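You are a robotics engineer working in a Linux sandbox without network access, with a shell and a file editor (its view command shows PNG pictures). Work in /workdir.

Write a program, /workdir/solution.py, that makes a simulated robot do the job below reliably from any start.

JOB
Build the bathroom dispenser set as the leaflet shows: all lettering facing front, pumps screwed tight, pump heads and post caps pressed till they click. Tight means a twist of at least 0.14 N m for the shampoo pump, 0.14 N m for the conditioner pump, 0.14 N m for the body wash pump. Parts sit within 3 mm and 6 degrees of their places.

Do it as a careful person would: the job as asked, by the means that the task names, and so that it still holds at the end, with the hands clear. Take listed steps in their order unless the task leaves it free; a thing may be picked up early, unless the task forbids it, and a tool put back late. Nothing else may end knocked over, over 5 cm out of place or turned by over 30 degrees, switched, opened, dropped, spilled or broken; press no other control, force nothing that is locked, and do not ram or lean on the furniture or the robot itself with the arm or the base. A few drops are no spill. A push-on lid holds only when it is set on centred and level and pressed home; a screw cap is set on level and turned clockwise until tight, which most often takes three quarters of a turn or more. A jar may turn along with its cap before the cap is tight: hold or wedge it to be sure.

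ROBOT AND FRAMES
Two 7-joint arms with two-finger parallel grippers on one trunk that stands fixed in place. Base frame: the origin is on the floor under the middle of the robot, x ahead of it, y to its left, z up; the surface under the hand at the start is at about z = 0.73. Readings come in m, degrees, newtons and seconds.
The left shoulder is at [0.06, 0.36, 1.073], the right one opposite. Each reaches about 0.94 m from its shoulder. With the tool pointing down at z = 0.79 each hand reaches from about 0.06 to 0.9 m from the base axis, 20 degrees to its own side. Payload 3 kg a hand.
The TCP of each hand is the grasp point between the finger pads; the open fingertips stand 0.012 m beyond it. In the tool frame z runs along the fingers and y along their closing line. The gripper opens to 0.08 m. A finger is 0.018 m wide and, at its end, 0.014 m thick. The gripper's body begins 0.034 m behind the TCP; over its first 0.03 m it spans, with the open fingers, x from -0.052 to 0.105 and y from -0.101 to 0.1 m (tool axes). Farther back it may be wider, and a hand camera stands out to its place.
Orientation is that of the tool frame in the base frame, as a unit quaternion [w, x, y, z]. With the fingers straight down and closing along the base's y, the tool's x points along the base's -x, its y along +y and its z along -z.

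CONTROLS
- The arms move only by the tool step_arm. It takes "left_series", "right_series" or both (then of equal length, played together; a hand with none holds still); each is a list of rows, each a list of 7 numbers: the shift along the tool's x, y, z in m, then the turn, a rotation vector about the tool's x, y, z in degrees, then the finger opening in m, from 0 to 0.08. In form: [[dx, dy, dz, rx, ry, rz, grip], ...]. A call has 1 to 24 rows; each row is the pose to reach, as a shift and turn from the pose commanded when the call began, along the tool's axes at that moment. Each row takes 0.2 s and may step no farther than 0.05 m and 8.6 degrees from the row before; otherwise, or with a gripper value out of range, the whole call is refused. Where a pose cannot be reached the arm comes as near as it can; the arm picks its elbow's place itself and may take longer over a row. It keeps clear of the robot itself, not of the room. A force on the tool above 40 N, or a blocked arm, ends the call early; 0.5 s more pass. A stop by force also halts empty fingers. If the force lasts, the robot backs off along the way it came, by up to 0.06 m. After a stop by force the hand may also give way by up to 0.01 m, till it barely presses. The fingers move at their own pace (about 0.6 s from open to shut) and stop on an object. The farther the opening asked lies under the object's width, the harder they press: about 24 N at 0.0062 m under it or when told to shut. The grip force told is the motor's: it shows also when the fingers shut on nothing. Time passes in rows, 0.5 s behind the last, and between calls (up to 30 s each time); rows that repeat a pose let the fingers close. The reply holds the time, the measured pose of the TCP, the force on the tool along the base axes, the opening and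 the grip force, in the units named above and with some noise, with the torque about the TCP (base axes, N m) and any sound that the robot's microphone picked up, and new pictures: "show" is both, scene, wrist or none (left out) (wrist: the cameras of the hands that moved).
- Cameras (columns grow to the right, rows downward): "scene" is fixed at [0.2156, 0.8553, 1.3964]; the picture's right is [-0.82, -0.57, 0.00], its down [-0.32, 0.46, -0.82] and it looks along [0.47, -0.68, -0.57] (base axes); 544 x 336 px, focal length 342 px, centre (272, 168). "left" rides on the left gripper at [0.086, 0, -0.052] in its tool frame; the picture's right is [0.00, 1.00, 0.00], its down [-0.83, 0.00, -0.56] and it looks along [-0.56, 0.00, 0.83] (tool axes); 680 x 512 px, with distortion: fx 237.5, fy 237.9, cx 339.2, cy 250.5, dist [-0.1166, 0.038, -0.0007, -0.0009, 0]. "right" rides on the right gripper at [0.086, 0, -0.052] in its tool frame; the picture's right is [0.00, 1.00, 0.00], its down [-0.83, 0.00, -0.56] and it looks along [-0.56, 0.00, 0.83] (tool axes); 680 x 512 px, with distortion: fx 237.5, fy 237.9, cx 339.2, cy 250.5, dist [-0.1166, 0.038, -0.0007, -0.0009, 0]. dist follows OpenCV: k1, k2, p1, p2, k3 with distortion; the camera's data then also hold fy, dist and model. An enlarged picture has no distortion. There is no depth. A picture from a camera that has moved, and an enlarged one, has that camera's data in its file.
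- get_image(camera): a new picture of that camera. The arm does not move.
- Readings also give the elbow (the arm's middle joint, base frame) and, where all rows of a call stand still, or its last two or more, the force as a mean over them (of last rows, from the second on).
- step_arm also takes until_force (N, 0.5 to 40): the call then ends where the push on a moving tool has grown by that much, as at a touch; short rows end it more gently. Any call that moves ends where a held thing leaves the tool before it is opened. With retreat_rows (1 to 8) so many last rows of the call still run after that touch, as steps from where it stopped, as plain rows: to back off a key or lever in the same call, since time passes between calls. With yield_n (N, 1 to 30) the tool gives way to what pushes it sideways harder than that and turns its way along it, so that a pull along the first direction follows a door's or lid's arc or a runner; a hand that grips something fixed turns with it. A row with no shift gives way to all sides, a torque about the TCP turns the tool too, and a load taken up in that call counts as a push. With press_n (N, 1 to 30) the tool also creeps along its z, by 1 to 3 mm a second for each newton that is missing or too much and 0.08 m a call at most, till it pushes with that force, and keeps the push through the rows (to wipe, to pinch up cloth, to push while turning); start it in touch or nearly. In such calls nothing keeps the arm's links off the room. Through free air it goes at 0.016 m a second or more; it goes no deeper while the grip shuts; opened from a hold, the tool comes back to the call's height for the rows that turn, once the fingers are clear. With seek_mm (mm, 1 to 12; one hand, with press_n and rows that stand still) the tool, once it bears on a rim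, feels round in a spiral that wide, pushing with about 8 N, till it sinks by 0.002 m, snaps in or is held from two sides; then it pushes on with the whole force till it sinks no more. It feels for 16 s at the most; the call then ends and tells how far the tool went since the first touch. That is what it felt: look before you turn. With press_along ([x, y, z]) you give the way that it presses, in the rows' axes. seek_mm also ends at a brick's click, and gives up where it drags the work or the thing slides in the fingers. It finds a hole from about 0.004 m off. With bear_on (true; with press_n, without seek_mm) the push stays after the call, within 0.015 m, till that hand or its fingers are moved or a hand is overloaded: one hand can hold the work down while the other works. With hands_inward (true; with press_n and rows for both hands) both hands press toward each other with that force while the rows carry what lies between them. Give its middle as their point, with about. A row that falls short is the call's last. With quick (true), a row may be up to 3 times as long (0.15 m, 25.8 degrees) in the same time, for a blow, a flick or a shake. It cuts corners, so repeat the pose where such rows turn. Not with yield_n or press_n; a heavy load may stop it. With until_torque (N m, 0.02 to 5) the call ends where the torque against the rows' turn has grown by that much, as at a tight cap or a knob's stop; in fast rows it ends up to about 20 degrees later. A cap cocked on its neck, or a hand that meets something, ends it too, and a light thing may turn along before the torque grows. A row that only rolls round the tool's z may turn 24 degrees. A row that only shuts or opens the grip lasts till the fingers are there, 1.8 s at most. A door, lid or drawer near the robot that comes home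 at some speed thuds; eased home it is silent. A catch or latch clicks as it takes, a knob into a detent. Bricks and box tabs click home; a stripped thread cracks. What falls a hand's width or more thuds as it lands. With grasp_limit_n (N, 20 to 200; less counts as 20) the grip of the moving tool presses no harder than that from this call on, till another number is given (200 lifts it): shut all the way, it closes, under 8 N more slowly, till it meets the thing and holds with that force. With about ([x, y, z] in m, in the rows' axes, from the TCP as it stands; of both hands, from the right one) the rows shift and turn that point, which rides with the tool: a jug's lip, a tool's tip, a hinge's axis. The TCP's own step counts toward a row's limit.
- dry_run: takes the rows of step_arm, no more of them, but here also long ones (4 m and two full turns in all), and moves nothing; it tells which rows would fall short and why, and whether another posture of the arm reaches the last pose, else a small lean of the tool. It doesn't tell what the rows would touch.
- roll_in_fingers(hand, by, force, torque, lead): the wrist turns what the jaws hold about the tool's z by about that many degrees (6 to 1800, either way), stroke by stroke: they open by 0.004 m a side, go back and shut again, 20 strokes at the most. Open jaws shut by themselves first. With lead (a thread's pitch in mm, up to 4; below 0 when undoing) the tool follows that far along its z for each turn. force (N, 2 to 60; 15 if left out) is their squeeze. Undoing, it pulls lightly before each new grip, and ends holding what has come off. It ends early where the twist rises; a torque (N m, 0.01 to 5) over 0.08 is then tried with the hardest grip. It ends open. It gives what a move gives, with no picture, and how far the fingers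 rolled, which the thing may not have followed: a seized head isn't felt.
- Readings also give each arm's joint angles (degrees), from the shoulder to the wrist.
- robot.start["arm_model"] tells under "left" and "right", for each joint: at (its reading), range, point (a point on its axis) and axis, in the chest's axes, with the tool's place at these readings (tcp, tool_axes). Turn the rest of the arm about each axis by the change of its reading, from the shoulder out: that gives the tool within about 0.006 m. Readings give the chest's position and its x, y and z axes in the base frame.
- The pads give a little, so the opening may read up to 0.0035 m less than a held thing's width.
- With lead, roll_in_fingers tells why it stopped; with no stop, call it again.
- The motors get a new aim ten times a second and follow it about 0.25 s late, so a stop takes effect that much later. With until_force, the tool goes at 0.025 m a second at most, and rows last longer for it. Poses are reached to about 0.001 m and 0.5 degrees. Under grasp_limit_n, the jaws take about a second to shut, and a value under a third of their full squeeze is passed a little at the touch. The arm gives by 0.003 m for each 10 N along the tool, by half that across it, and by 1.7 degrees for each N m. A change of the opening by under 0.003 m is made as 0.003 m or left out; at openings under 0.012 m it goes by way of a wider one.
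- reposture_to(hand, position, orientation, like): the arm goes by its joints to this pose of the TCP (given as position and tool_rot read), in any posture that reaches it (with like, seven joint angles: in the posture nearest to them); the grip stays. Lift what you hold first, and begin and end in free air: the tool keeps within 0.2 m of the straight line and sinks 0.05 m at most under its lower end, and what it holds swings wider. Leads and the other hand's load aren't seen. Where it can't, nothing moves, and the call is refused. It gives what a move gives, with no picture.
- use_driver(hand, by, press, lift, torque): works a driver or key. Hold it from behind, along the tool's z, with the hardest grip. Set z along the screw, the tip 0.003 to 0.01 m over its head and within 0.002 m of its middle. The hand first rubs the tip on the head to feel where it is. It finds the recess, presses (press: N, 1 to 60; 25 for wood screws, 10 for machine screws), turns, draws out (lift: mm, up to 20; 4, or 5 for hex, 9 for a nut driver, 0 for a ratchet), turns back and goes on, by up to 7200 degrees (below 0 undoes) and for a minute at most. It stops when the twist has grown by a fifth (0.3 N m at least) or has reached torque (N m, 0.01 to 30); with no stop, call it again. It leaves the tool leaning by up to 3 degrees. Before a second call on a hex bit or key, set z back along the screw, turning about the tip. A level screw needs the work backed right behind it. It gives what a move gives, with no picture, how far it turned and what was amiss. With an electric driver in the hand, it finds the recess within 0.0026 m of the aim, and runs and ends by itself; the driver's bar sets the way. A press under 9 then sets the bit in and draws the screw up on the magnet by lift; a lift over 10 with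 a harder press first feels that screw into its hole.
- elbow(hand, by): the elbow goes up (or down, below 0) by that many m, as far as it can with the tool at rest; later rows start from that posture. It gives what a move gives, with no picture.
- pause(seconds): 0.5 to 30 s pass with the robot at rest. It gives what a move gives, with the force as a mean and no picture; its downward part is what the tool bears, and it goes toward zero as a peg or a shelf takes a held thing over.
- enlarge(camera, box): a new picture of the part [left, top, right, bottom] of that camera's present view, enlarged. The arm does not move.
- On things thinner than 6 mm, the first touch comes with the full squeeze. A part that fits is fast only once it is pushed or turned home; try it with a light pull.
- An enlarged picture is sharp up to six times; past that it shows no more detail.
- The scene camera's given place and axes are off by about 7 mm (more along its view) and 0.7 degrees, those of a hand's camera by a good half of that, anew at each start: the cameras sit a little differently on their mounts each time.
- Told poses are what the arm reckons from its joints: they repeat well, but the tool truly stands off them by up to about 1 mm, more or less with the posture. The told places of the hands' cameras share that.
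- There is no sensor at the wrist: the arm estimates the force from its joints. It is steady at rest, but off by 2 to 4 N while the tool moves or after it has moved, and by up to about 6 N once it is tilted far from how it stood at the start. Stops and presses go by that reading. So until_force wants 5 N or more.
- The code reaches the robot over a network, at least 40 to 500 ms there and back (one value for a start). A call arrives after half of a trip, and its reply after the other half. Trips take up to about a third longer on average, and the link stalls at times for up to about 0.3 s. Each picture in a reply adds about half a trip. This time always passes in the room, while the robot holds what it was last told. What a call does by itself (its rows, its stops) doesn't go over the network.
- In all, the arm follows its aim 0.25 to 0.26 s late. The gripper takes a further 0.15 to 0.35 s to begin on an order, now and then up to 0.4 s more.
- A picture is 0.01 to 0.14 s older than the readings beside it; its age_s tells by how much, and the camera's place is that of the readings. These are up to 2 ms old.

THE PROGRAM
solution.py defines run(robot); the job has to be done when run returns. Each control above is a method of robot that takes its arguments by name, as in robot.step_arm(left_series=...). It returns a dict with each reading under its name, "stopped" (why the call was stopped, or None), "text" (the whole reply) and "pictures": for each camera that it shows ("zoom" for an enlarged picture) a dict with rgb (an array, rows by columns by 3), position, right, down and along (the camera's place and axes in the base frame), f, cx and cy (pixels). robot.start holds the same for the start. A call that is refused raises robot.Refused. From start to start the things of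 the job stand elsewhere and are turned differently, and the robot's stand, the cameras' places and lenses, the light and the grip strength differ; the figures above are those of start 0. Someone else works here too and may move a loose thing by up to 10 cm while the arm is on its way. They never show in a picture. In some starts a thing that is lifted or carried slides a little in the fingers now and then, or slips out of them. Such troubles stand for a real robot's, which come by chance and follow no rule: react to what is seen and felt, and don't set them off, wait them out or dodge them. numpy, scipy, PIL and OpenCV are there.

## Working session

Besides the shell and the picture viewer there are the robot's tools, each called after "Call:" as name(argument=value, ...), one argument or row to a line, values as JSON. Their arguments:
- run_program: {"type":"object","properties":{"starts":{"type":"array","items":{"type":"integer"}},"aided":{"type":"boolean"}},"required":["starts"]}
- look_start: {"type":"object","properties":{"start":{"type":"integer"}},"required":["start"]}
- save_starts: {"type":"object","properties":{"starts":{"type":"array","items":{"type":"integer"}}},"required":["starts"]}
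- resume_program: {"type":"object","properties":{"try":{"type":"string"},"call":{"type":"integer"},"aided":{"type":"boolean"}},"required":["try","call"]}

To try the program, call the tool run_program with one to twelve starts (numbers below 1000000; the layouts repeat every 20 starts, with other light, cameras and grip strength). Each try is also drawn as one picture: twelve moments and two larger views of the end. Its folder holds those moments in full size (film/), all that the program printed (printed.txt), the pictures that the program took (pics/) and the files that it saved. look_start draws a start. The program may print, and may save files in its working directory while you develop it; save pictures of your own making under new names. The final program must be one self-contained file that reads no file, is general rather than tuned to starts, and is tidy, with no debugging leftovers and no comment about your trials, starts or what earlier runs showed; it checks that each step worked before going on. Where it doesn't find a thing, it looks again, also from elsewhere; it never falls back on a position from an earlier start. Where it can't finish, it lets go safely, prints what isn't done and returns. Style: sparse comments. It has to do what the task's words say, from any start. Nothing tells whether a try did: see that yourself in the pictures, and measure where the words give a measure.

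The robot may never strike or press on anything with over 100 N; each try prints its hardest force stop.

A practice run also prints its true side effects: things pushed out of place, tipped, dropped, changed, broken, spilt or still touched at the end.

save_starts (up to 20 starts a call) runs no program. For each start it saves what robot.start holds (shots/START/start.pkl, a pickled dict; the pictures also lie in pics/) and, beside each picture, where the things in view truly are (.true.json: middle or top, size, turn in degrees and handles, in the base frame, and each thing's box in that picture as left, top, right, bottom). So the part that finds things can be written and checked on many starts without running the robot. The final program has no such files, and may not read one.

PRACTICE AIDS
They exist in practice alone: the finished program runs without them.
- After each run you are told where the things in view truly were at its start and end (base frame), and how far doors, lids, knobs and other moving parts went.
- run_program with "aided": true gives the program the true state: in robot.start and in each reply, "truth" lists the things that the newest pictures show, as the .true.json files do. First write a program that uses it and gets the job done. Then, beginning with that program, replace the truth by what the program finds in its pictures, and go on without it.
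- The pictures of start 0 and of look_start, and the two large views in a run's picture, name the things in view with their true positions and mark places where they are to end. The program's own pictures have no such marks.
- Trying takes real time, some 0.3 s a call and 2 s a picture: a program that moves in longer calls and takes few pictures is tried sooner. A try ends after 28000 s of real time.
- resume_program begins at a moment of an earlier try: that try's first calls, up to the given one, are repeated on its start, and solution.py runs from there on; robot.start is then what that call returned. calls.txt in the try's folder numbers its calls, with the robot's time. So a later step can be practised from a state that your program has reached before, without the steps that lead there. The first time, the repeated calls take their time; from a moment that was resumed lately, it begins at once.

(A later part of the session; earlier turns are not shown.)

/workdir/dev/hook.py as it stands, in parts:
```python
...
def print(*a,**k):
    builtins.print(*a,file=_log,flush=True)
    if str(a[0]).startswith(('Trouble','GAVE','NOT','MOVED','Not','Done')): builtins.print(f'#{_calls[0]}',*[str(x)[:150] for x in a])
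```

Call:
run_program(
  starts=[22,25,28,33,38,39],
  aided=true,
)

```text
start 22: the program crashed; ended at 648 s after 267 calls; force stops 0; side effects: none; picture: runs/044_start22/film.png
truly, at the start (base frame, m): dispenser stand middle [0.622, 0.021, 0.794], turned -159.0 degrees; shampoo bottle middle [0.676, 0.456, 0.791], turned 9.0 degrees; shampoo name plate middle [0.504, 0.432, 0.748], turned -98.0 degrees; conditioner bottle middle [0.497, 0.161, 0.791], turned 43.0 degrees; conditioner name plate middle [0.493, 0.35, 0.748], turned -98.0 degrees; body wash bottle middle [0.821, 0.374, 0.791], turned -16.0 degrees; body wash name plate middle [0.515, 0.513, 0.748], turned -98.0 degrees; lock bar middle [0.592, 0.389, 0.746], turned -100.0 degrees; shampoo pump middle [0.694, -0.165, 0.806], turned -107.0 degrees; shampoo pump head middle [0.559, -0.323, 0.74], turned -114.0 degrees; conditioner pump middle [0.677, -0.221, 0.806], turned -107.0 degrees; conditioner pump head middle [0.473, -0.102, 0.74], turned -84.0 degrees; body wash pump middle [0.661, -0.276, 0.806], turned -107.0 degrees; body wash pump head middle [0.434, -0.204, 0.74], turned -169.0 degrees; post cap middle [0.55, -0.156, 0.739], turned -106.0 degrees; post cap middle [0.547, -0.245, 0.739], turned -60.0 degrees
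truly, at the end (base frame, m): dispenser stand middle [0.6, 0.041, 0.794], turned -100.0 degrees; shampoo bottle middle [0.627, 0.099, 0.803], turned -100.0 degrees; shampoo name plate middle [0.537, 0.125, 0.744], turned -101.0 degrees; conditioner bottle middle [0.615, 0.038, 0.803], turned -100.0 degrees; conditioner name plate middle [0.493, 0.35, 0.748], turned -98.0 degrees; body wash bottle middle [0.605, -0.024, 0.803], turned -101.0 degrees; body wash name plate middle [0.505, 0.132, 0.732], turned -104.0 degrees; lock bar middle [0.616, 0.038, 0.843], turned 80.0 degrees; shampoo pump middle [0.694, -0.165, 0.806], turned -107.0 degrees; shampoo pump head middle [0.559, -0.323, 0.74], turned -114.0 degrees; conditioner pump middle [0.677, -0.221, 0.806], turned -107.0 degrees; conditioner pump head middle [0.473, -0.102, 0.74], turned -84.0 degrees; body wash pump middle [0.661, -0.276, 0.806], turned -107.0 degrees; body wash pump head middle [0.434, -0.204, 0.74], turned -169.0 degrees; post cap middle [0.55, -0.156, 0.739], turned -106.0 degrees; post cap middle [0.547, -0.245, 0.739], turned -60.0 degrees
9, 0.754] y-28.0 tilt 90
#265 Trouble the left arm fell short by 127 mm and 17 degrees
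Traceback (most recent call last):
  File "solution.py", line 2165, in run
    try: drop(J,p,rng)
         ~~~~^^^^^^^^^
  File "solution.py", line 2143, in drop
    J.find_front(part)
    ~~~~~~~~~~~~^^^^^^
  File "solution.py", line 1419, in find_front
    self.travel(arm, T)
    ~~~~~~~~~~~^^^^^^^^
  File "solution.py", line 1208, in travel
    self.move(arm, goal, low)
    ~~~~~~~~~^^^^^^^^^^^^^^^^
  File "solution.py", line 1177, in move
    arm.go(*vias[:-2], step=step)
    ~~~~~~^^^^^^^^^^^^^^^^^^^^^^^
  File "solution.py", line 676, in go
    stopped = self.play(self.path(goals, step))
  File "solution.py", line 664, in play
    raise Trouble(f'the {self.side} arm fell short by {off / MM:.0f} mm and {turn:.0f} degrees')
<run_path>.Trouble: the left arm fell short by 127 mm and 17 degrees

During handling of the above exception, another exception occurred:

Traceback (most recent call last):
  File "solution.py", line 1986, in get_clear
    self.park(arm)
    ~~~~~~~~~^^^^^
  File "solution.py", line 1198, in park
    self.move(arm, arm.home)
    ~~~~~~~~~^^^^^^^^^^^^^^^
  File "solution.py", line 1176, in move
    return arm.go(*vias, step=step)
           ~~~~~~^^^^^^^^^^^^^^^^^^
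  File "solution.py", line 676, in go
    stopped = self.play(self.path(goals, step))
  File "solution.py", line 664, in play
    raise Trouble(f'the {self.side} arm fell short by {off / MM:.0f} mm and {turn:.0f} degrees')
<run_path>.Trouble: the left arm fell short by 328 mm and 34 degrees

During handling of the above exception, another exception occurred:

Traceback (most recent call last):
  File "solution.py", line 2170, in run
    J.get_clear(a)
    ~~~~~~~~~~~^^^
  File "solution.py", line 1988, in get_clear
    if not arm.feel(self.clearing(arm, arm.aim), step=0.012, force=15):
           ~~~~~~~~^^^^^^^^^^^^^^^^^^^^^^^^^^^^^^^^^^^^^^^^^^^^^^^^^^^
  File "solution.py", line 686, in feel
    stopped = self.play(self.path(goals, step, eased=False), until_force=force)
  File "solution.py", line 664, in play
    raise Trouble(f'the {self.side} arm fell short by {off / MM:.0f} mm and {turn:.0f} degrees')
<run_path>.Trouble: the left arm fell short by 46 mm and 0 degrees

start 25: the program ran to its end; ended at 759 s after 303 calls; force stops 0; side effects: none; picture: runs/044_start25/film.png
truly, at the start (base frame, m): dispenser stand middle [0.555, 0.075, 0.794], turned -81.0 degrees; shampoo bottle middle [0.679, 0.432, 0.791], turned 131.0 degrees; shampoo name plate middle [0.417, 0.285, 0.748], turned -99.0 degrees; conditioner bottle middle [0.727, 0.548, 0.791], turned -163.0 degrees; conditioner name plate middle [0.405, 0.204, 0.748], turned -99.0 degrees; body wash bottle middle [0.65, 0.336, 0.791], turned -117.0 degrees; body wash name plate middle [0.429, 0.366, 0.748], turned -99.0 degrees; lock bar middle [0.553, 0.376, 0.746], turned -87.0 degrees; shampoo pump middle [0.666, -0.15, 0.806], turned -115.0 degrees; shampoo pump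 head middle [0.514, -0.167, 0.74], turned -91.0 degrees; conditioner pump middle [0.641, -0.203, 0.806], turned -115.0 degrees; conditioner pump head middle [0.446, -0.124, 0.74], turned -110.0 degrees; body wash pump middle [0.617, -0.255, 0.806], turned -115.0 degrees; body wash pump head middle [0.419, -0.219, 0.74], turned -61.0 degrees; post cap middle [0.536, -0.118, 0.739], turned -7.0 degrees; post cap middle [0.491, -0.252, 0.739], turned -71.0 degrees
truly, at the end (base frame, m): dispenser stand middle [0.555, 0.075, 0.794], turned -81.0 degrees; shampoo bottle middle [0.561, 0.139, 0.803], turned -81.0 degrees; shampoo name plate middle [0.504, 0.135, 0.76], turned -80.0 degrees; conditioner bottle middle [0.572, 0.078, 0.803], turned -81.0 degrees; conditioner name plate middle [0.484, 0.094, 0.732], turned -80.0 degrees; body wash bottle middle [0.581, 0.016, 0.803], turned -81.0 degrees; body wash name plate middle [0.524, 0.008, 0.756], turned -80.0 degrees; lock bar middle [0.571, 0.078, 0.843], turned -81.0 degrees; shampoo pump middle [0.702, 0.089, 0.746], turned 21.0 degrees; shampoo pump head middle [0.391, 0.067, 0.739], turned 146.0 degrees; conditioner pump middle [0.73, -0.061, 0.742], turned 142.0 degrees; conditioner pump head middle [0.502, -0.049, 0.74], turned -110.0 degrees; body wash pump middle [0.617, -0.257, 0.806], turned -107.0 degrees; body wash pump head middle [0.38, -0.145, 0.74], turned -84.0 degrees; post cap middle [0.636, -0.058, 0.739], turned -97.0 degrees; post cap middle [0.494, -0.248, 0.739], turned -71.0 degrees
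#234 MOVED t603 body wash pump head by 84 [0.419, -0.219, 0.74] y-61.0 -> [0.38, -0.145, 0.74] y-84.0 tilt 0
#236 Trouble the body wash pump head is not where it was
#262 MOVED t674 shampoo pump by 10 [0.705, 0.092, 0.746] y8.0 -> [0.695, 0.091, 0.746] y8.0 tilt 90
#268 MOVED t693 shampoo pump by 7 [0.695, 0.091, 0.746] y8.0 -> [0.702, 0.089, 0.746] y21.0 tilt 90
#269 MOVED t694 conditioner pump by 1 [0.731, -0.061, 0.742] y155.0 -> [0.73, -0.061, 0.742] y142.0 tilt 81

start 28: the program crashed; ended at 527 s after 223 calls; force stops 0; side effects: none; picture: runs/044_start28/film.png
truly, at the start (base frame, m): dispenser stand middle [0.683, -0.03, 0.794], turned -171.0 degrees; shampoo bottle middle [0.694, 0.149, 0.791], turned 13.0 degrees; shampoo name plate middle [0.496, 0.21, 0.748], turned -95.0 degrees; conditioner bottle middle [0.806, 0.259, 0.791], turned 114.0 degrees; conditioner name plate middle [0.489, 0.128, 0.748], turned -95.0 degrees; body wash bottle middle [0.776, 0.159, 0.791], turned 43.0 degrees; body wash name plate middle [0.502, 0.291, 0.748], turned -95.0 degrees; lock bar middle [0.579, 0.197, 0.746], turned -89.0 degrees; shampoo pump middle [0.742, -0.215, 0.806], turned -80.0 degrees; shampoo pump head middle [0.661, -0.45, 0.74], turned -68.0 degrees; conditioner pump middle [0.752, -0.272, 0.806], turned -80.0 degrees; conditioner pump head middle [0.645, -0.237, 0.74], turned -95.0 degrees; body wash pump middle [0.763, -0.329, 0.806], turned -80.0 degrees; body wash pump head middle [0.546, -0.246, 0.74], turned -86.0 degrees; post cap middle [0.673, -0.195, 0.739], turned -116.0 degrees; post cap middle [0.635, -0.396, 0.739], turned -79.0 degrees
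truly, at the end (base frame, m): dispenser stand middle [0.6, -0.021, 0.794], turned -150.0 degrees; shampoo bottle middle [0.661, -0.004, 0.803], turned -149.0 degrees; shampoo name plate middle [0.633, 0.187, 0.744], turned -100.0 degrees; conditioner bottle middle [0.608, -0.035, 0.803], turned -149.0 degrees; conditioner name plate middle [0.543, 0.062, 0.732], turned -124.0 degrees; body wash bottle middle [0.554, -0.067, 0.803], turned -150.0 degrees; body wash name plate middle [0.622, 0.152, 0.744], turned -146.0 degrees; lock bar middle [0.608, -0.035, 0.843], turned 30.0 degrees; shampoo pump middle [0.742, -0.215, 0.806], turned -80.0 degrees; shampoo pump head middle [0.661, -0.45, 0.74], turned -68.0 degrees; conditioner pump middle [0.752, -0.272, 0.806], turned -80.0 degrees; conditioner pump head middle [0.645, -0.237, 0.74], turned -95.0 degrees; body wash pump middle [0.763, -0.329, 0.806], turned -80.0 degrees; body wash pump head middle [0.546, -0.246, 0.74], turned -86.0 degrees; post cap middle [0.673, -0.195, 0.739], turned -116.0 degrees; post cap middle [0.635, -0.396, 0.739], turned -79.0 degrees
e "solution.py", line 1684, in pick
    arm = self.take(part, goal)
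  File "solution.py", line 1670, in take
    self.travel(arm, arm.hover(tool), then=tool)
    ~~~~~~~~~~~^^^^^^^^^^^^^^^^^^^^^^^^^^^^^^^^^
  File "solution.py", line 1203, in travel
    self.park(next(other for other in self.arms if other is not arm))
    ~~~~~~~~~^^^^^^^^^^^^^^^^^^^^^^^^^^^^^^^^^^^^^^^^^^^^^^^^^^^^^^^^
  File "solution.py", line 1198, in park
    self.move(arm, arm.home)
    ~~~~~~~~~^^^^^^^^^^^^^^^
  File "solution.py", line 1176, in move
    return arm.go(*vias, step=step)
           ~~~~~~^^^^^^^^^^^^^^^^^^
  File "solution.py", line 676, in go
    stopped = self.play(self.path(goals, step))
  File "solution.py", line 664, in play
    raise Trouble(f'the {self.side} arm fell short by {off / MM:.0f} mm and {turn:.0f} degrees')
<run_path>.Trouble: the left arm fell short by 424 mm and 48 degrees

During handling of the above exception, another exception occurred:

Traceback (most recent call last):
  File "solution.py", line 1986, in get_clear
    self.park(arm)
    ~~~~~~~~~^^^^^
  File "solution.py", line 1198, in park
    self.move(arm, arm.home)
    ~~~~~~~~~^^^^^^^^^^^^^^^
  File "solution.py", line 1176, in move
    return arm.go(*vias, step=step)
           ~~~~~~^^^^^^^^^^^^^^^^^^
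  File "solution.py", line 676, in go
    stopped = self.play(self.path(goals, step))
  File "solution.py", line 664, in play
    raise Trouble(f'the {self.side} arm fell short by {off / MM:.0f} mm and {turn:.0f} degrees')
<run_path>.Trouble: the left arm fell short by 483 mm and 57 degrees

During handling of the above exception, another exception occurred:

Traceback (most recent call last):
  File "solution.py", line 2170, in run
    J.get_clear(a)
    ~~~~~~~~~~~^^^
  File "solution.py", line 1988, in get_clear
    if not arm.feel(self.clearing(arm, arm.aim), step=0.012, force=15):
           ~~~~~~~~^^^^^^^^^^^^^^^^^^^^^^^^^^^^^^^^^^^^^^^^^^^^^^^^^^^
  File "solution.py", line 686, in feel
    stopped = self.play(self.path(goals, step, eased=False), until_force=force)
  File "solution.py", line 664, in play
    raise Trouble(f'the {self.side} arm fell short by {off / MM:.0f} mm and {turn:.0f} degrees')
<run_path>.Trouble: the left arm fell short by 42 mm and 0 degrees

start 33: the program ran to its end; ended at 791 s after 324 calls; force stops 0; side effects: none; picture: runs/044_start33/film.png
truly, at the start (base frame, m): dispenser stand middle [0.63, -0.087, 0.794], turned -3.0 degrees; shampoo bottle middle [0.755, 0.398, 0.791], turned 138.0 degrees; shampoo name plate middle [0.457, 0.29, 0.748], turned -91.0 degrees; conditioner bottle middle [0.561, 0.094, 0.791], turned 154.0 degrees; conditioner name plate middle [0.456, 0.208, 0.748], turned -91.0 degrees; body wash bottle middle [0.672, 0.234, 0.791], turned 176.0 degrees; body wash name plate middle [0.459, 0.372, 0.748], turned -91.0 degrees; lock bar middle [0.575, 0.306, 0.746], turned -105.0 degrees; shampoo pump middle [0.695, -0.218, 0.806], turned -99.0 degrees; shampoo pump head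 middle [0.488, -0.347, 0.74], turned -36.0 degrees; conditioner pump middle [0.685, -0.276, 0.806], turned -99.0 degrees; conditioner pump head middle [0.45, -0.181, 0.74], turned -66.0 degrees; body wash pump middle [0.676, -0.333, 0.806], turned -99.0 degrees; body wash pump head middle [0.488, -0.264, 0.74], turned -99.0 degrees; post cap middle [0.592, -0.187, 0.739], turned 11.0 degrees; post cap middle [0.598, -0.24, 0.739], turned -71.0 degrees
truly, at the end (base frame, m): dispenser stand middle [0.541, -0.041, 0.794], turned -50.0 degrees; shampoo bottle middle [0.513, 0.017, 0.803], turned -50.0 degrees; shampoo name plate middle [0.471, -0.02, 0.76], turned -48.0 degrees; conditioner bottle middle [0.552, -0.03, 0.803], turned -50.0 degrees; conditioner name plate middle [0.403, 0.056, 0.744], turned -91.0 degrees; body wash bottle middle [0.593, -0.078, 0.803], turned -50.0 degrees; body wash name plate middle [0.542, 0.053, 0.744], turned -66.0 degrees; lock bar middle [0.552, -0.03, 0.843], turned 130.0 degrees; shampoo pump middle [0.66, -0.143, 0.742], turned 130.0 degrees; shampoo pump head middle [0.449, -0.175, 0.739], turned -13.0 degrees; conditioner pump middle [0.628, -0.222, 0.746], turned 81.0 degrees; conditioner pump head middle [0.434, -0.16, 0.739], turned -115.0 degrees; body wash pump middle [0.591, -0.337, 0.746], turned 10.0 degrees; body wash pump head middle [0.488, -0.265, 0.74], turned -105.0 degrees; post cap middle [0.516, -0.166, 0.739], turned -42.0 degrees; post cap middle [0.599, -0.243, 0.739], turned -72.0 degrees
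#210 MOVED t520 shampoo name plate by 8 [0.475, -0.015, 0.765] y-43.0 -> [0.471, -0.02, 0.76] y-48.0 tilt 11
#240 MOVED t604 conditioner pump head by 26 [0.45, -0.181, 0.74] y-66.0 -> [0.434, -0.16, 0.739] y-115.0 tilt 90
#245 Trouble the conditioner pump head is not where it was
#289 MOVED t727 shampoo pump by 11 [0.66, -0.188, 0.746] y149.0 -> [0.657, -0.178, 0.742] y146.0 tilt 81
#297 MOVED t744 shampoo pump by 33 [0.657, -0.178, 0.742] y146.0 -> [0.663, -0.146, 0.742] y129.0 tilt 81
#297 MOVED t744 conditioner pump by 30 [0.617, -0.194, 0.748] y106.0 -> [0.628, -0.222, 0.746] y81.0 tilt 90
#298 MOVED t746 shampoo pump by 4 [0.663, -0.146, 0.742] y129.0 -> [0.66, -0.143, 0.742] y130.0 tilt 81
#298 MOVED t746 body wash pump by 21 [0.612, -0.334, 0.746] y10.0 -> [0.591, -0.337, 0.746] y10.0 tilt 90

start 38: the program ran to its end; ended at 786 s after 329 calls; force stops 0; side effects: dispensers conditioner pump on the floor; dispensers wash name on the floor; dispensers cap2 on the floor; picture: runs/044_start38/film.png
truly, at the start (base frame, m): dispenser stand middle [0.591, -0.01, 0.794], turned 19.0 degrees; shampoo bottle middle [0.848, 0.393, 0.791], turned 33.0 degrees; shampoo name plate middle [0.451, 0.342, 0.748], turned -86.0 degrees; conditioner bottle middle [0.632, 0.284, 0.791], turned 157.0 degrees; conditioner name plate middle [0.458, 0.261, 0.748], turned -86.0 degrees; body wash bottle middle [0.468, 0.144, 0.791], turned -105.0 degrees; body wash name plate middle [0.445, 0.424, 0.748], turned -86.0 degrees; lock bar middle [0.549, 0.244, 0.746], turned -98.0 degrees; shampoo pump middle [0.697, -0.169, 0.806], turned -97.0 degrees; shampoo pump head middle [0.56, -0.371, 0.74], turned -157.0 degrees; conditioner pump middle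 [0.69, -0.226, 0.806], turned -97.0 degrees; conditioner pump head middle [0.486, -0.183, 0.74], turned -94.0 degrees; body wash pump middle [0.683, -0.284, 0.806], turned -97.0 degrees; body wash pump head middle [0.492, -0.239, 0.74], turned -94.0 degrees; post cap middle [0.575, -0.22, 0.739], turned -10.0 degrees; post cap middle [0.448, -0.14, 0.739], turned -106.0 degrees
truly, at the end (base frame, m): dispenser stand middle [0.54, -0.04, 0.794], turned -70.0 degrees; shampoo bottle middle [0.535, 0.025, 0.803], turned -70.0 degrees; shampoo name plate middle [0.494, 0.009, 0.749], turned -70.0 degrees; conditioner bottle middle [0.555, -0.035, 0.803], turned -70.0 degrees; conditioner name plate middle [0.45, -0.002, 0.732], turned -92.0 degrees; body wash bottle middle [0.577, -0.093, 0.803], turned -70.0 degrees; body wash name plate middle [0.704, -0.068, 0.002], turned 113.0 degrees; lock bar middle [0.555, -0.035, 0.843], turned 110.0 degrees; shampoo pump middle [0.535, 0.025, 0.84], turned -99.0 degrees; shampoo pump head middle [0.536, -0.144, 0.752], turned -106.0 degrees; conditioner pump middle [0.47, 0.045, 0.016], turned -57.0 degrees; conditioner pump head middle [0.463, -0.156, 0.739], turned 169.0 degrees; body wash pump middle [0.624, -0.171, 0.746], turned -158.0 degrees; body wash pump head middle [0.489, -0.206, 0.74], turned -108.0 degrees; post cap middle [0.582, -0.165, 0.739], turned 29.0 degrees; post cap middle [0.628, -0.029, 0.01], turned 77.0 degrees
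#211 MOVED t514 post cap by 12 [0.448, -0.14, 0.739] y-106.0 -> [0.444, -0.151, 0.739] y-108.0 tilt 0
#212 MOVED t516 body wash name plate by 363 [0.357, -0.173, 0.028] y-144.0 -> [0.704, -0.068, 0.002] y113.0 tilt 90
#272 MOVED t668 post cap by 231 [0.409, -0.108, 0.018] y-3.0 -> [0.627, -0.032, 0.01] y76.0 tilt 135
#294 MOVED t721 conditioner name plate by 4 [0.453, -0.005, 0.732] y-87.0 -> [0.45, -0.002, 0.732] y-92.0 tilt 90
#295 MOVED t723 conditioner pump by 221 [0.281, -0.067, 0.035] y-49.0 -> [0.47, 0.045, 0.016] y-57.0 tilt 90

start 39: the program crashed; ended at 441 s after 173 calls; force stops 0; side effects: none; picture: runs/044_start39/film.png
truly, at the start (base frame, m): dispenser stand middle [0.607, 0.03, 0.794], turned -83.0 degrees; shampoo bottle middle [0.682, 0.203, 0.791], turned 95.0 degrees; shampoo name plate middle [0.522, 0.322, 0.748], turned -101.0 degrees; conditioner bottle middle [0.762, 0.486, 0.791], turned 155.0 degrees; conditioner name plate middle [0.506, 0.242, 0.748], turned -101.0 degrees; body wash bottle middle [0.735, 0.02, 0.791], turned -139.0 degrees; body wash name plate middle [0.538, 0.403, 0.748], turned -101.0 degrees; lock bar middle [0.614, 0.376, 0.746], turned -82.0 degrees; shampoo pump middle [0.746, -0.178, 0.806], turned -101.0 degrees; shampoo pump head middle [0.618, -0.349, 0.74], turned -133.0 degrees; conditioner pump middle [0.735, -0.235, 0.806], turned -101.0 degrees; conditioner pump head middle [0.537, -0.175, 0.74], turned -98.0 degrees; body wash pump middle [0.725, -0.292, 0.806], turned -101.0 degrees; body wash pump head middle [0.494, -0.248, 0.74], turned -94.0 degrees; post cap middle [0.503, -0.089, 0.739], turned -101.0 degrees; post cap middle [0.546, -0.127, 0.739], turned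 -123.0 degrees
truly, at the end (base frame, m): dispenser stand middle [0.607, 0.03, 0.794], turned -83.0 degrees; shampoo bottle middle [0.615, 0.094, 0.803], turned -83.0 degrees; shampoo name plate middle [0.514, 0.168, 0.744], turned -90.0 degrees; conditioner bottle middle [0.623, 0.032, 0.803], turned -82.0 degrees; conditioner name plate middle [0.506, 0.242, 0.748], turned -101.0 degrees; body wash bottle middle [0.631, -0.029, 0.803], turned -83.0 degrees; body wash name plate middle [0.538, 0.403, 0.748], turned -101.0 degrees; lock bar middle [0.623, 0.032, 0.843], turned -83.0 degrees; shampoo pump middle [0.746, -0.178, 0.806], turned -101.0 degrees; shampoo pump head middle [0.618, -0.349, 0.74], turned -133.0 degrees; conditioner pump middle [0.735, -0.235, 0.806], turned -101.0 degrees; conditioner pump head middle [0.537, -0.175, 0.74], turned -98.0 degrees; body wash pump middle [0.725, -0.292, 0.806], turned -101.0 degrees; body wash pump head middle [0.494, -0.248, 0.74], turned -94.0 degrees; post cap middle [0.503, -0.089, 0.739], turned -101.0 degrees; post cap middle [0.546, -0.127, 0.739], turned -123.0 degrees
#171 Trouble the left arm fell short by 162 mm and 21 degrees
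Traceback (most recent call last):
  File "solution.py", line 2165, in run
    try: drop(J,p,rng)
         ~~~~^^^^^^^^^
  File "solution.py", line 2143, in drop
    J.find_front(part)
    ~~~~~~~~~~~~^^^^^^
  File "solution.py", line 1419, in find_front
    self.travel(arm, T)
    ~~~~~~~~~~~^^^^^^^^
  File "solution.py", line 1208, in travel
    self.move(arm, goal, low)
    ~~~~~~~~~^^^^^^^^^^^^^^^^
  File "solution.py", line 1177, in move
    arm.go(*vias[:-2], step=step)
    ~~~~~~^^^^^^^^^^^^^^^^^^^^^^^
  File "solution.py", line 676, in go
    stopped = self.play(self.path(goals, step))
  File "solution.py", line 664, in play
    raise Trouble(f'the {self.side} arm fell short by {off / MM:.0f} mm and {turn:.0f} degrees')
<run_path>.Trouble: the left arm fell short by 162 mm and 21 degrees

During handling of the above exception, another exception occurred:

Traceback (most recent call last):
  File "solution.py", line 1986, in get_clear
    self.park(arm)
    ~~~~~~~~~^^^^^
  File "solution.py", line 1198, in park
    self.move(arm, arm.home)
    ~~~~~~~~~^^^^^^^^^^^^^^^
  File "solution.py", line 1176, in move
    return arm.go(*vias, step=step)
           ~~~~~~^^^^^^^^^^^^^^^^^^
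  File "solution.py", line 676, in go
    stopped = self.play(self.path(goals, step))
  File "solution.py", line 664, in play
    raise Trouble(f'the {self.side} arm fell short by {off / MM:.0f} mm and {turn:.0f} degrees')
<run_path>.Trouble: the left arm fell short by 332 mm and 17 degrees

During handling of the above exception, another exception occurred:

Traceback (most recent call last):
  File "solution.py", line 2170, in run
    J.get_clear(a)
    ~~~~~~~~~~~^^^
  File "solution.py", line 1988, in get_clear
    if not arm.feel(self.clearing(arm, arm.aim), step=0.012, force=15):
           ~~~~~~~~^^^^^^^^^^^^^^^^^^^^^^^^^^^^^^^^^^^^^^^^^^^^^^^^^^^
  File "solution.py", line 686, in feel
    stopped = self.play(self.path(goals, step, eased=False), until_force=force)
  File "solution.py", line 664, in play
    raise Trouble(f'the {self.side} arm fell short by {off / MM:.0f} mm and {turn:.0f} degrees')
<run_path>.Trouble: the left arm fell short by 48 mm and 1 degrees
```

```bash
cd /workdir; f(){ grep -v "holdfits\|cand\|face" runs/044_start$1/log.txt | cut -c1-330; }; f 39 | sed -n '/bar on/,$p'; echo; f 28 | sed -n '/bar on/,$p' | tail -22;  echo; f 22 | sed -n '/bar on/,$p' | tail -22; cat /tmp/t28.txt | grep -v "spot\|^ *$" | cut -c1-200
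```

```text
== state 157 bar on
  #159 v37 t408 c57 felt   0.2 left [ 0.1  0.1 -0.4] 
  #160 v38 t408 c57 sight shampoo name plate (522.5 322.5 734.1 y-101.1 t0.0) 0.596  | err 0.5 0.5 0.1 y-0.1 truetilt 0
  #161 v39 t408 c57 sight shampoo name plate (522.1 321.9 734.1 y-101.3 t0.0) 0.536  | err 0.1 -0.1 0.1 y-0.3 truetilt 0
  #161 v39 t408 c58 pick shampoo name plate (522.5 322.5 734.1 y-101.1 t0.0) left 0.200 (-0.0 -4.7 26.0 y-90.0 t157.0) 37 
  #163 v39 t419 c58 felt   0.4 left [-0.4  1.   1.7] 
  #164 v40 t419 c58 sight shampoo name plate (522.5 322.4 733.7 y-101.2 t0.0) 0.927  | err 0.5 0.4 -0.3 y-0.2 truetilt 0
  #165 v40 t423 c58 felt   0.2 left [-0.5 -0.1  1.2] 
  #166 v40 t426 c58 gripped   49.300 27.700 
DROP shampoo name plate 14 29 (521.6 126.2 835.3 y-86.3 t0.0)
      #169 step_arm {} stopped: None {'heard': 'thud'}
      #171 step_arm {} stopped: None {'left hand out of reach, approached as far as the arm can': 'row 7 (row 7: joint 5, 6 at its end (1 is at the shoulder); short by 0.032 m and 4.0 degrees)'}
Trouble the left arm fell short by 162 mm and 21 degrees
      #172 step_arm {} stopped: None {'left hand out of reach, approached as far as the arm can': 'row 1 (row 1: joint 5, 6 at its end (1 is at the shoulder); short by 0.006 m and 0.0 degrees)'}
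      #173 step_arm {'until_force': 15} stopped: None {'left hand out of reach, approached as far as the arm can': 'row 1 (row 1: joint 5, 6 at its end (1 is at the shoulder); short by 0.006 m and 0.0 degrees)'}

  #196 v46 t455 c104 sight body wash name plate (502.0 290.9 734.3 y-94.5 t0.0) 0.763  | err 0.0 -0.1 0.3 y0.5 truetilt 0
  #196 v46 t455 c104 pick body wash name plate (502.0 290.9 734.3 y-94.5 t0.0) left 0.400 (-0.0 -4.1 26.3 y-90.0 t160.0) 50 
      #198 reposture_to {} stopped: None {}
  #200 v46 t471 c104 felt   0.5 left [-2.2  1.2 -1.2] 
  #201 v47 t471 c105 sight body wash name plate (501.3 291.4 734.2 y-94.6 t0.0) 0.786  | err -0.7 0.4 0.2 y0.4 truetilt 0
  #202 v47 t475 c105 felt   0.8 left [-1.4 -0.1 -2.6] 
  #203 v47 t476 c105 gripped   49.300 33.700 
DROP body wash name plate 22 37 (594.9 129.0 761.6 y-150.1 t0.0)
      #209 reposture_to {} stopped: None {}
  #211 v47 t500 c107 felt   0.3 left [-1.9  0.2 -0.2] 
  #212 v48 t500 c107 sight conditioner name plate (488.6 127.7 734.3 y-93.6 t0.0) 0.691  | err -0.4 -0.3 0.3 y1.4 truetilt 0
  #212 v48 t500 c107 pick conditioner name plate (488.6 127.7 734.3 y-93.6 t0.0) left 0.000 (-0.0 -5.3 35.2 y-90.0 t154.0) 75 
  #214 v48 t511 c107 felt   0.4 left [-2.4  0.2  0.4] 
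  #215 v49 t511 c107 sight conditioner name plate (488.4 127.7 733.8 y-94.6 t0.0) 0.900  | err -0.6 -0.3 -0.2 y0.4 truetilt 0
  #216 v49 t515 c107 felt   0.4 left [-2.   1.2 -1.8] 
  #217 v49 t517 c107 gripped   48.800 33.900 
DROP conditioner name plate 6 15 (562.4 34.6 761.6 y-140.0 t0.0)
  #220 v49 t523 c108 pick shampoo pump head (670.9 -445.9 730.3 y-66.6 t0.0) right 0.000 (0.0 0.0 17.0 y-90.0 t180.0) -14 
      #221 step_arm {} stopped: None {'left hand out of reach, approached as far as the arm can': 'row 4 (row 4: joint 6, 7 at its end (1 is at the shoulder); short by 0.04 m and 1.0 degrees)'}
Trouble the left arm fell short by 424 mm and 48 degrees
      #222 step_arm {} stopped: None {'left hand out of reach, approached as far as the arm can': 'row 2 (row 2: joint 6, 7 at its end (1 is at the shoulder); short by 0.027 m and 1.0 degrees)'}
      #223 step_arm {'until_force': 15} stopped: None {'left hand out of reach, approached as far as the arm can': 'row 2 (row 2: joint 6, 7 at its end (1 is at the shoulder); short by 0.012 m and 1.0 degrees)'}

  #241 v59 t577 c117 sight shampoo name plate (505.5 431.8 734.5 y-97.6 t0.0) 0.696  | err 1.5 -0.2 0.5 y0.4 truetilt 0
  #241 v59 t577 c117 pick shampoo name plate (505.5 431.8 734.5 y-97.6 t0.0) left 0.200 (-0.0 -4.7 26.0 y-90.0 t157.0) 25 
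  #243 v59 t586 c117 felt   1.2 left [ 1.1 -0.4  1.4] 
  #244 v60 t586 c118 sight shampoo name plate (506.0 431.1 734.4 y-97.4 t0.0) 0.923  | err 2.0 -0.9 0.4 y0.6 truetilt 0
  #245 v60 t590 c118 felt   0.8 left [-0.2 -0.4 -0.4] 
  #246 v60 t592 c118 gripped   49.300 27.900 
DROP shampoo name plate 23 34 (540.6 114.6 836.6 y-100.3 t0.0)
      #249 step_arm {} stopped: None {'heard': 'thud'}
  #252 v60 t611 c119 felt   0.3 left [ 1.8 -0.5  1.4] 
  #253 v61 t611 c119 sight body wash name plate (515.0 513.4 734.4 y-97.5 t0.0) 0.865  | err 0.0 0.4 0.4 y0.5 truetilt 0
  #253 v61 t611 c119 pick body wash name plate (515.0 513.4 734.4 y-97.5 t0.0) left 0.000 (-0.0 -5.3 25.8 y-90.0 t154.0) 13 
      #255 reposture_to {} stopped: None {}
  #257 v61 t626 c120 felt   0.1 left [ 0.8 -0.7  0.8] 
  #258 v62 t626 c120 sight body wash name plate (517.0 513.0 734.6 y-97.6 t0.0) 0.852  | err 2.0 0.0 0.6 y0.4 truetilt 0
  #259 v62 t630 c120 felt   0.3 left [0.6 0.2 0.5] 
  #260 v62 t632 c120 gripped   49.300 27.800 
DROP body wash name plate 26 46 (508.2 94.3 834.7 y-99.8 t0.0)
      #263 step_arm {} stopped: None {'heard': 'thud'}
      #265 step_arm {} stopped: None {'left hand out of reach, approached as far as the arm can': 'row 8 (row 8: joint 5, 6 at its end (1 is at the shoulder); short by 0.037 m and 5.0 degrees)'}
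Trouble the left arm fell short by 127 mm and 17 degrees
      #266 step_arm {} stopped: None {'left hand out of reach, approached as far as the arm can': 'row 1 (row 1: joint 5, 6 at its end (1 is at the shoulder); short by 0.005 m and 1.0 degrees)'}
      #267 step_arm {'until_force': 15} stopped: None {'left hand out of reach, approached as far as the arm can': 'row 1 (row 1: joint 5, 6 at its end (1 is at the shoulder); short by 0.011 m and 0.0 degrees)'}
10 (694.00 -49.00 730.00 yaw 49.00 tilt 0.00)
  -> 0.5 (540.00 -20.00 730.00 yaw -90.00 tilt 0.00) left lift 15 3.6
   l0.10 l0.02 l0.38 l0.01 r0.00 r0.00 r0.01 r0.01 r0.01 r0.00 r0.01 r0.00 l0.40 l0.40 r0.09 5.8
16 (522.00 -154.00 730.00 yaw -17.00 tilt 0.00)
  aside body wash bottle (480.00 330.00 730.00 yaw 0.00 tilt 0.00)
  -> 0.5 (460.00 -100.00 730.00 yaw -70.00 tilt 0.00) left lift 15 13.2
   l0.00 l0.00 l0.00 l0.01 r0.00 r0.00 r0.01 r0.01 r0.01 r0.00 r0.00 r0.00 l0.20 l2.08C l0.00 15.6
0 (662.00 17.00 730.00 yaw -174.00 tilt 0.00)
  -> 0.5 (640.00 40.00 730.00 yaw -140.00 tilt 0.00) left lift 15 54.4
   l0.00 l0.00 l0.38 l0.01 r0.95 r0.55 r0.53 r0.08 r0.19 r0.24 r0.15 r0.00 l0.71 l0.00 l0.00 60.4
1 (510.00 -96.00 730.00 yaw 6.00 tilt 0.00)
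  -> 0.5 (520.00 -60.00 730.00 yaw -60.00 tilt 0.00) right lift 15 2.6
   l0.00 l0.00 l0.10 l0.01 r0.00 r0.55 r0.01 r0.01 r0.01 r0.77 r0.00 r0.00 r0.06 l1.07C l0.00 5.7
14 (676.00 6.00 730.00 yaw 171.00 tilt 0.00)
  -> 0.5 (580.00 40.00 730.00 yaw -90.00 tilt 0.00) left lift 15 3.3
   l0.38 l0.00 l0.10 l0.01 r0.00 r0.00 r0.23 r0.01 r0.01 r0.15 r0.00 r0.00 l0.00 l0.00 l0.20 7.2
15 (603.00 75.00 730.00 yaw 97.00 tilt 0.00)
  aside body wash bottle (460.00 -330.00 730.00 yaw 0.00 tilt 0.00)
  -> 0.6 (560.00 60.00 730.00 yaw -110.00 tilt 0.00) left lift 15 22.3
   l0.10 l0.00 r0.00 l0.01 r0.00 r0.00 r0.01 r0.01 r0.01 r0.00 r0.00 r0.00 l1.00C l1.00C l1.00C 29.4
18 (591.00 -11.00 730.00 yaw 19.00 tilt 0.00)
  -> 0.5 (540.00 -40.00 730.00 yaw -70.00 tilt 0.00) left lift 15 8.4
   l0.38 l0.10 l0.00 l0.08 r0.07 r0.00 r0.01 r0.01 r0.01 r0.00 r0.00 r0.00 l1.00C l1.00C l0.87 13.4
3 (675.00 -168.00 730.00 yaw -176.00 tilt 0.00)
  -> 0.5 (680.00 -120.00 730.00 yaw -130.00 tilt 0.00) right lift 15 14.1
   l0.38 r0.06 l0.38 r0.10 r0.56 r0.00 r0.02 r0.01 r0.01 r0.00 r0.00 r0.00 l0.00 l0.40 l0.00 19.0
6 (589.00 21.00 730.00 yaw 6.00 tilt 0.00)
  aside body wash bottle (520.00 330.00 730.00 yaw 0.00 tilt 0.00)
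  -> 1.1 (520.00 80.00 730.00 yaw -70.00 tilt 0.00) right lift 15 157.3
   l0.10 l0.00 l0.00 l0.01 r0.00 <conditioner pump head aside 0.2> r0.95 r0.01 r0.01 r0.01 r0.00 r0.00 r0.00 l1.00C l0.40 l1.00C 169.0
8 (683.00 -30.00 730.00 yaw -171.00 tilt 0.00)
  -> 0.5 (600.00 -20.00 730.00 yaw -150.00 tilt 0.00) right lift 15 53.7
   l0.00 l0.00 l0.00 l0.01 r0.86 r0.00 r0.01 r0.01 r0.01 r0.00 r0.00 r0.00 l0.20 l0.40 l0.00 58.7
9 (496.00 65.00 730.00 yaw -116.00 tilt 0.00)
  -> 0.5 (496.00 65.00 730.00 yaw -116.00 tilt 0.00) left lift 15 3.9
   l0.00 l0.00 l0.00 l0.01 r0.00 r0.00 r0.01 r0.01 r0.01 r1.97 r0.00 l0.60 l1.62C l1.61C r0.63 9.9
19 (607.00 30.00 730.00 yaw -83.00 tilt 0.00)
  -> 1.1 (607.00 30.00 730.00 yaw -83.00 tilt 0.00) right lift 15 3.8
   l0.10 l0.10 l0.00 l0.01 r0.00 r0.00 r0.01 r0.01 r0.01 r0.15 r0.00 r0.00 l0.40 l0.20 l0.20 7.7
2 (622.00 21.00 730.00 yaw -159.00 tilt 0.00)
  -> 0.5 (600.00 40.00 730.00 yaw -100.00 tilt 0.00) left lift 15 4.3
   l0.00 l0.00 l0.06 l0.01 l0.00 r0.00 r0.01 r0.01 r0.01 r0.00 r0.00 l0.16 l0.20 l0.00 l0.87 8.3
11 (693.00 20.00 730.00 yaw -57.00 tilt 0.00)
  -> 0.6 (620.00 20.00 730.00 yaw -60.00 tilt 0.00) right lift 15 18.2
   l0.39 l0.00 l0.00 l0.01 r0.00 r1.00 r0.01 r0.01 r0.01 r0.00 r0.81 r0.20 l0.00 l0.00 l0.00 24.5
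12 (585.00 122.00 730.00 yaw -127.00 tilt 0.00)
  -> 0.5 (585.00 122.00 730.00 yaw -127.00 tilt 0.00) left lift 15 3.2
   l0.00 l0.00 l0.01 l0.01 l0.00 r0.04 r0.93 r0.01 r0.01 r0.57 l0.19 r0.00 l0.40 l0.40 l0.87 7.7
13 (630.00 -87.00 730.00 yaw -3.00 tilt 0.00)
  -> 0.5 (540.00 -40.00 730.00 yaw -50.00 tilt 0.00) right lift 15 27.4
   l0.10 l0.00 l0.00 l0.01 r0.57 r0.06 r0.01 r0.01 r0.01 r0.00 r0.00 r0.00 l1.01C l1.00C r0.08 36.7
4 (503.00 -52.00 730.00 yaw 57.00 tilt 0.00)
  -> 0.6 (520.00 -40.00 730.00 yaw -90.00 tilt 0.00) left lift 15 10.2
   l0.00 l0.00 l0.00 l0.03 r0.00 r0.33 r0.01 r0.01 r0.01 r0.50 r0.00 r0.00 l1.00C l1.00C r0.00 16.8
5 (555.00 75.00 730.00 yaw -81.00 tilt 0.00)
  -> 0.5 (555.00 75.00 730.00 yaw -81.00 tilt 0.00) left lift 15 5.2
   l0.10 l0.00 l0.00 l0.01 r0.00 r0.00 r0.01 r0.01 r0.01 r0.00 r0.00 r0.00 l1.12C l1.06C r0.11 11.3
7 (642.00 -106.00 730.00 yaw -178.00 tilt 0.00)
  -> 0.5 (620.00 -80.00 730.00 yaw -150.00 tilt 0.00) left lift 15 24.4
   l0.00 l0.00 l0.01 l0.01 r0.44 r0.04 r0.01 r0.07 r0.01 r0.00 r0.15 r0.00 l0.00 l0.20 l0.00 28.5
17 (570.00 105.00 730.00 yaw 105.00 tilt 0.00)
  -> 0.5 (540.00 80.00 730.00 yaw -120.00 tilt 0.00) left lift 15 9.3
   l0.00 l0.00 l0.00 l0.01 r0.02 r0.74 r0.01 r0.01 r0.01 r0.15 l0.00 r0.00 l1.00C l1.00C l1.00C 21.1
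```

```bash
cd /workdir/dev; cat ik.py; python3 -c "
import pickle
s=pickle.load(open('/workdir/shots/0/start.pkl','rb'))
m=s['arm_model']['left']
for k,v in m.items(): print(k,v)
"
```

```text
from dv import *
from scipy.optimize import least_squares
class Fake:
    def __init__(s,st): s.start=pickle.load(open(f'/workdir/shots/{st}/start.pkl','rb'))
R0=Fake(2)
def fk(side,q):
    m=R0.start['arm_model'][side]; T=np.eye(4)
    for a,p,ax,qi in zip(m['at'],m['point'],m['axis'],q):
        R=rot(unit(np.array(ax))*np.radians(qi-a)); p=np.array(p); T=T@frame(p-R@p,R)
    return frame(R0.start['chest position'])@T@frame(m['tcp'],camera_axes(dict(zip(('right','down','along'),m['tool_axes']))))
def ik(arm,T,j3=0):
    def f(x):
        D=inv(T)@fk(arm.side,np.insert(x,2,j3)); return np.r_[D[:3,3]*5,rotvec(D[:3,:3])]
    x0=[-arm.sign*arm.bearing(T),20,110,0,55,arm.sign*arm.roll(T)-45]
    r=least_squares(f,x0,x_scale=30); return np.insert(r.x,2,j3),np.abs(r.fun).max()
if __name__=='__main__':
    arm=Arm(R0,'left')
    for xy in((450,250),(560,100),(680,0),(720,250)):
        print(xy)
        for d in range(0,360,45):
            T=mm(*xy,780,d)@mm(pitch=45)@DOWN
            out=[]
            for T in (T,T@mm(yaw=180)):
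                q,e=ik(arm,T); out.append(f'{np.round(q).astype(int)} e{e:.2f} j7 model {arm.roll(T)-45:.0f} slack {arm.slack(T):.1f}')
            print(f'  tool z {np.round(T[:3,2],1)}',out[0],'C' if arm.cramped(T) else '',f'{arm.stretch(T):.2f}')
at [10.13, 7.25, 4.2, 106.49, -0.57, 66.3, 14.49]
range [[-164.0, 164.0], [-99.0, 99.0], [-164.0, 164.0], [6.0, 174.0], [-164.0, 164.0], [-33.0, 179.0], [-209.0, 119.0]]
point [[0.06, 0.36, 0.0], [0.06, 0.36, 0.0], [0.0993, 0.353, 0.3135], [0.1786, 0.3327, 0.3031], [0.5512, 0.237, 0.2241], [0.5512, 0.237, 0.2241], [0.6363, 0.2149, 0.1171]]
axis [[0.0, 0.0, -1.0], [0.1758, 0.9844, 0.0], [-0.1243, 0.0222, -0.992], [0.2469, 0.969, -0.0093], [-0.8862, 0.2297, 0.4023], [0.2508, 0.968, -0.0002], [0.0004, 0.0001, 1.0]]
slides [False, False, False, False, False, False, False]
tcp [0.6363, 0.2149, 0.0171]
tool_axes [[-1.0, 0.0007, 0.0004], [0.0007, 1.0, -0.0001], [-0.0004, -0.0001, -1.0]]
```

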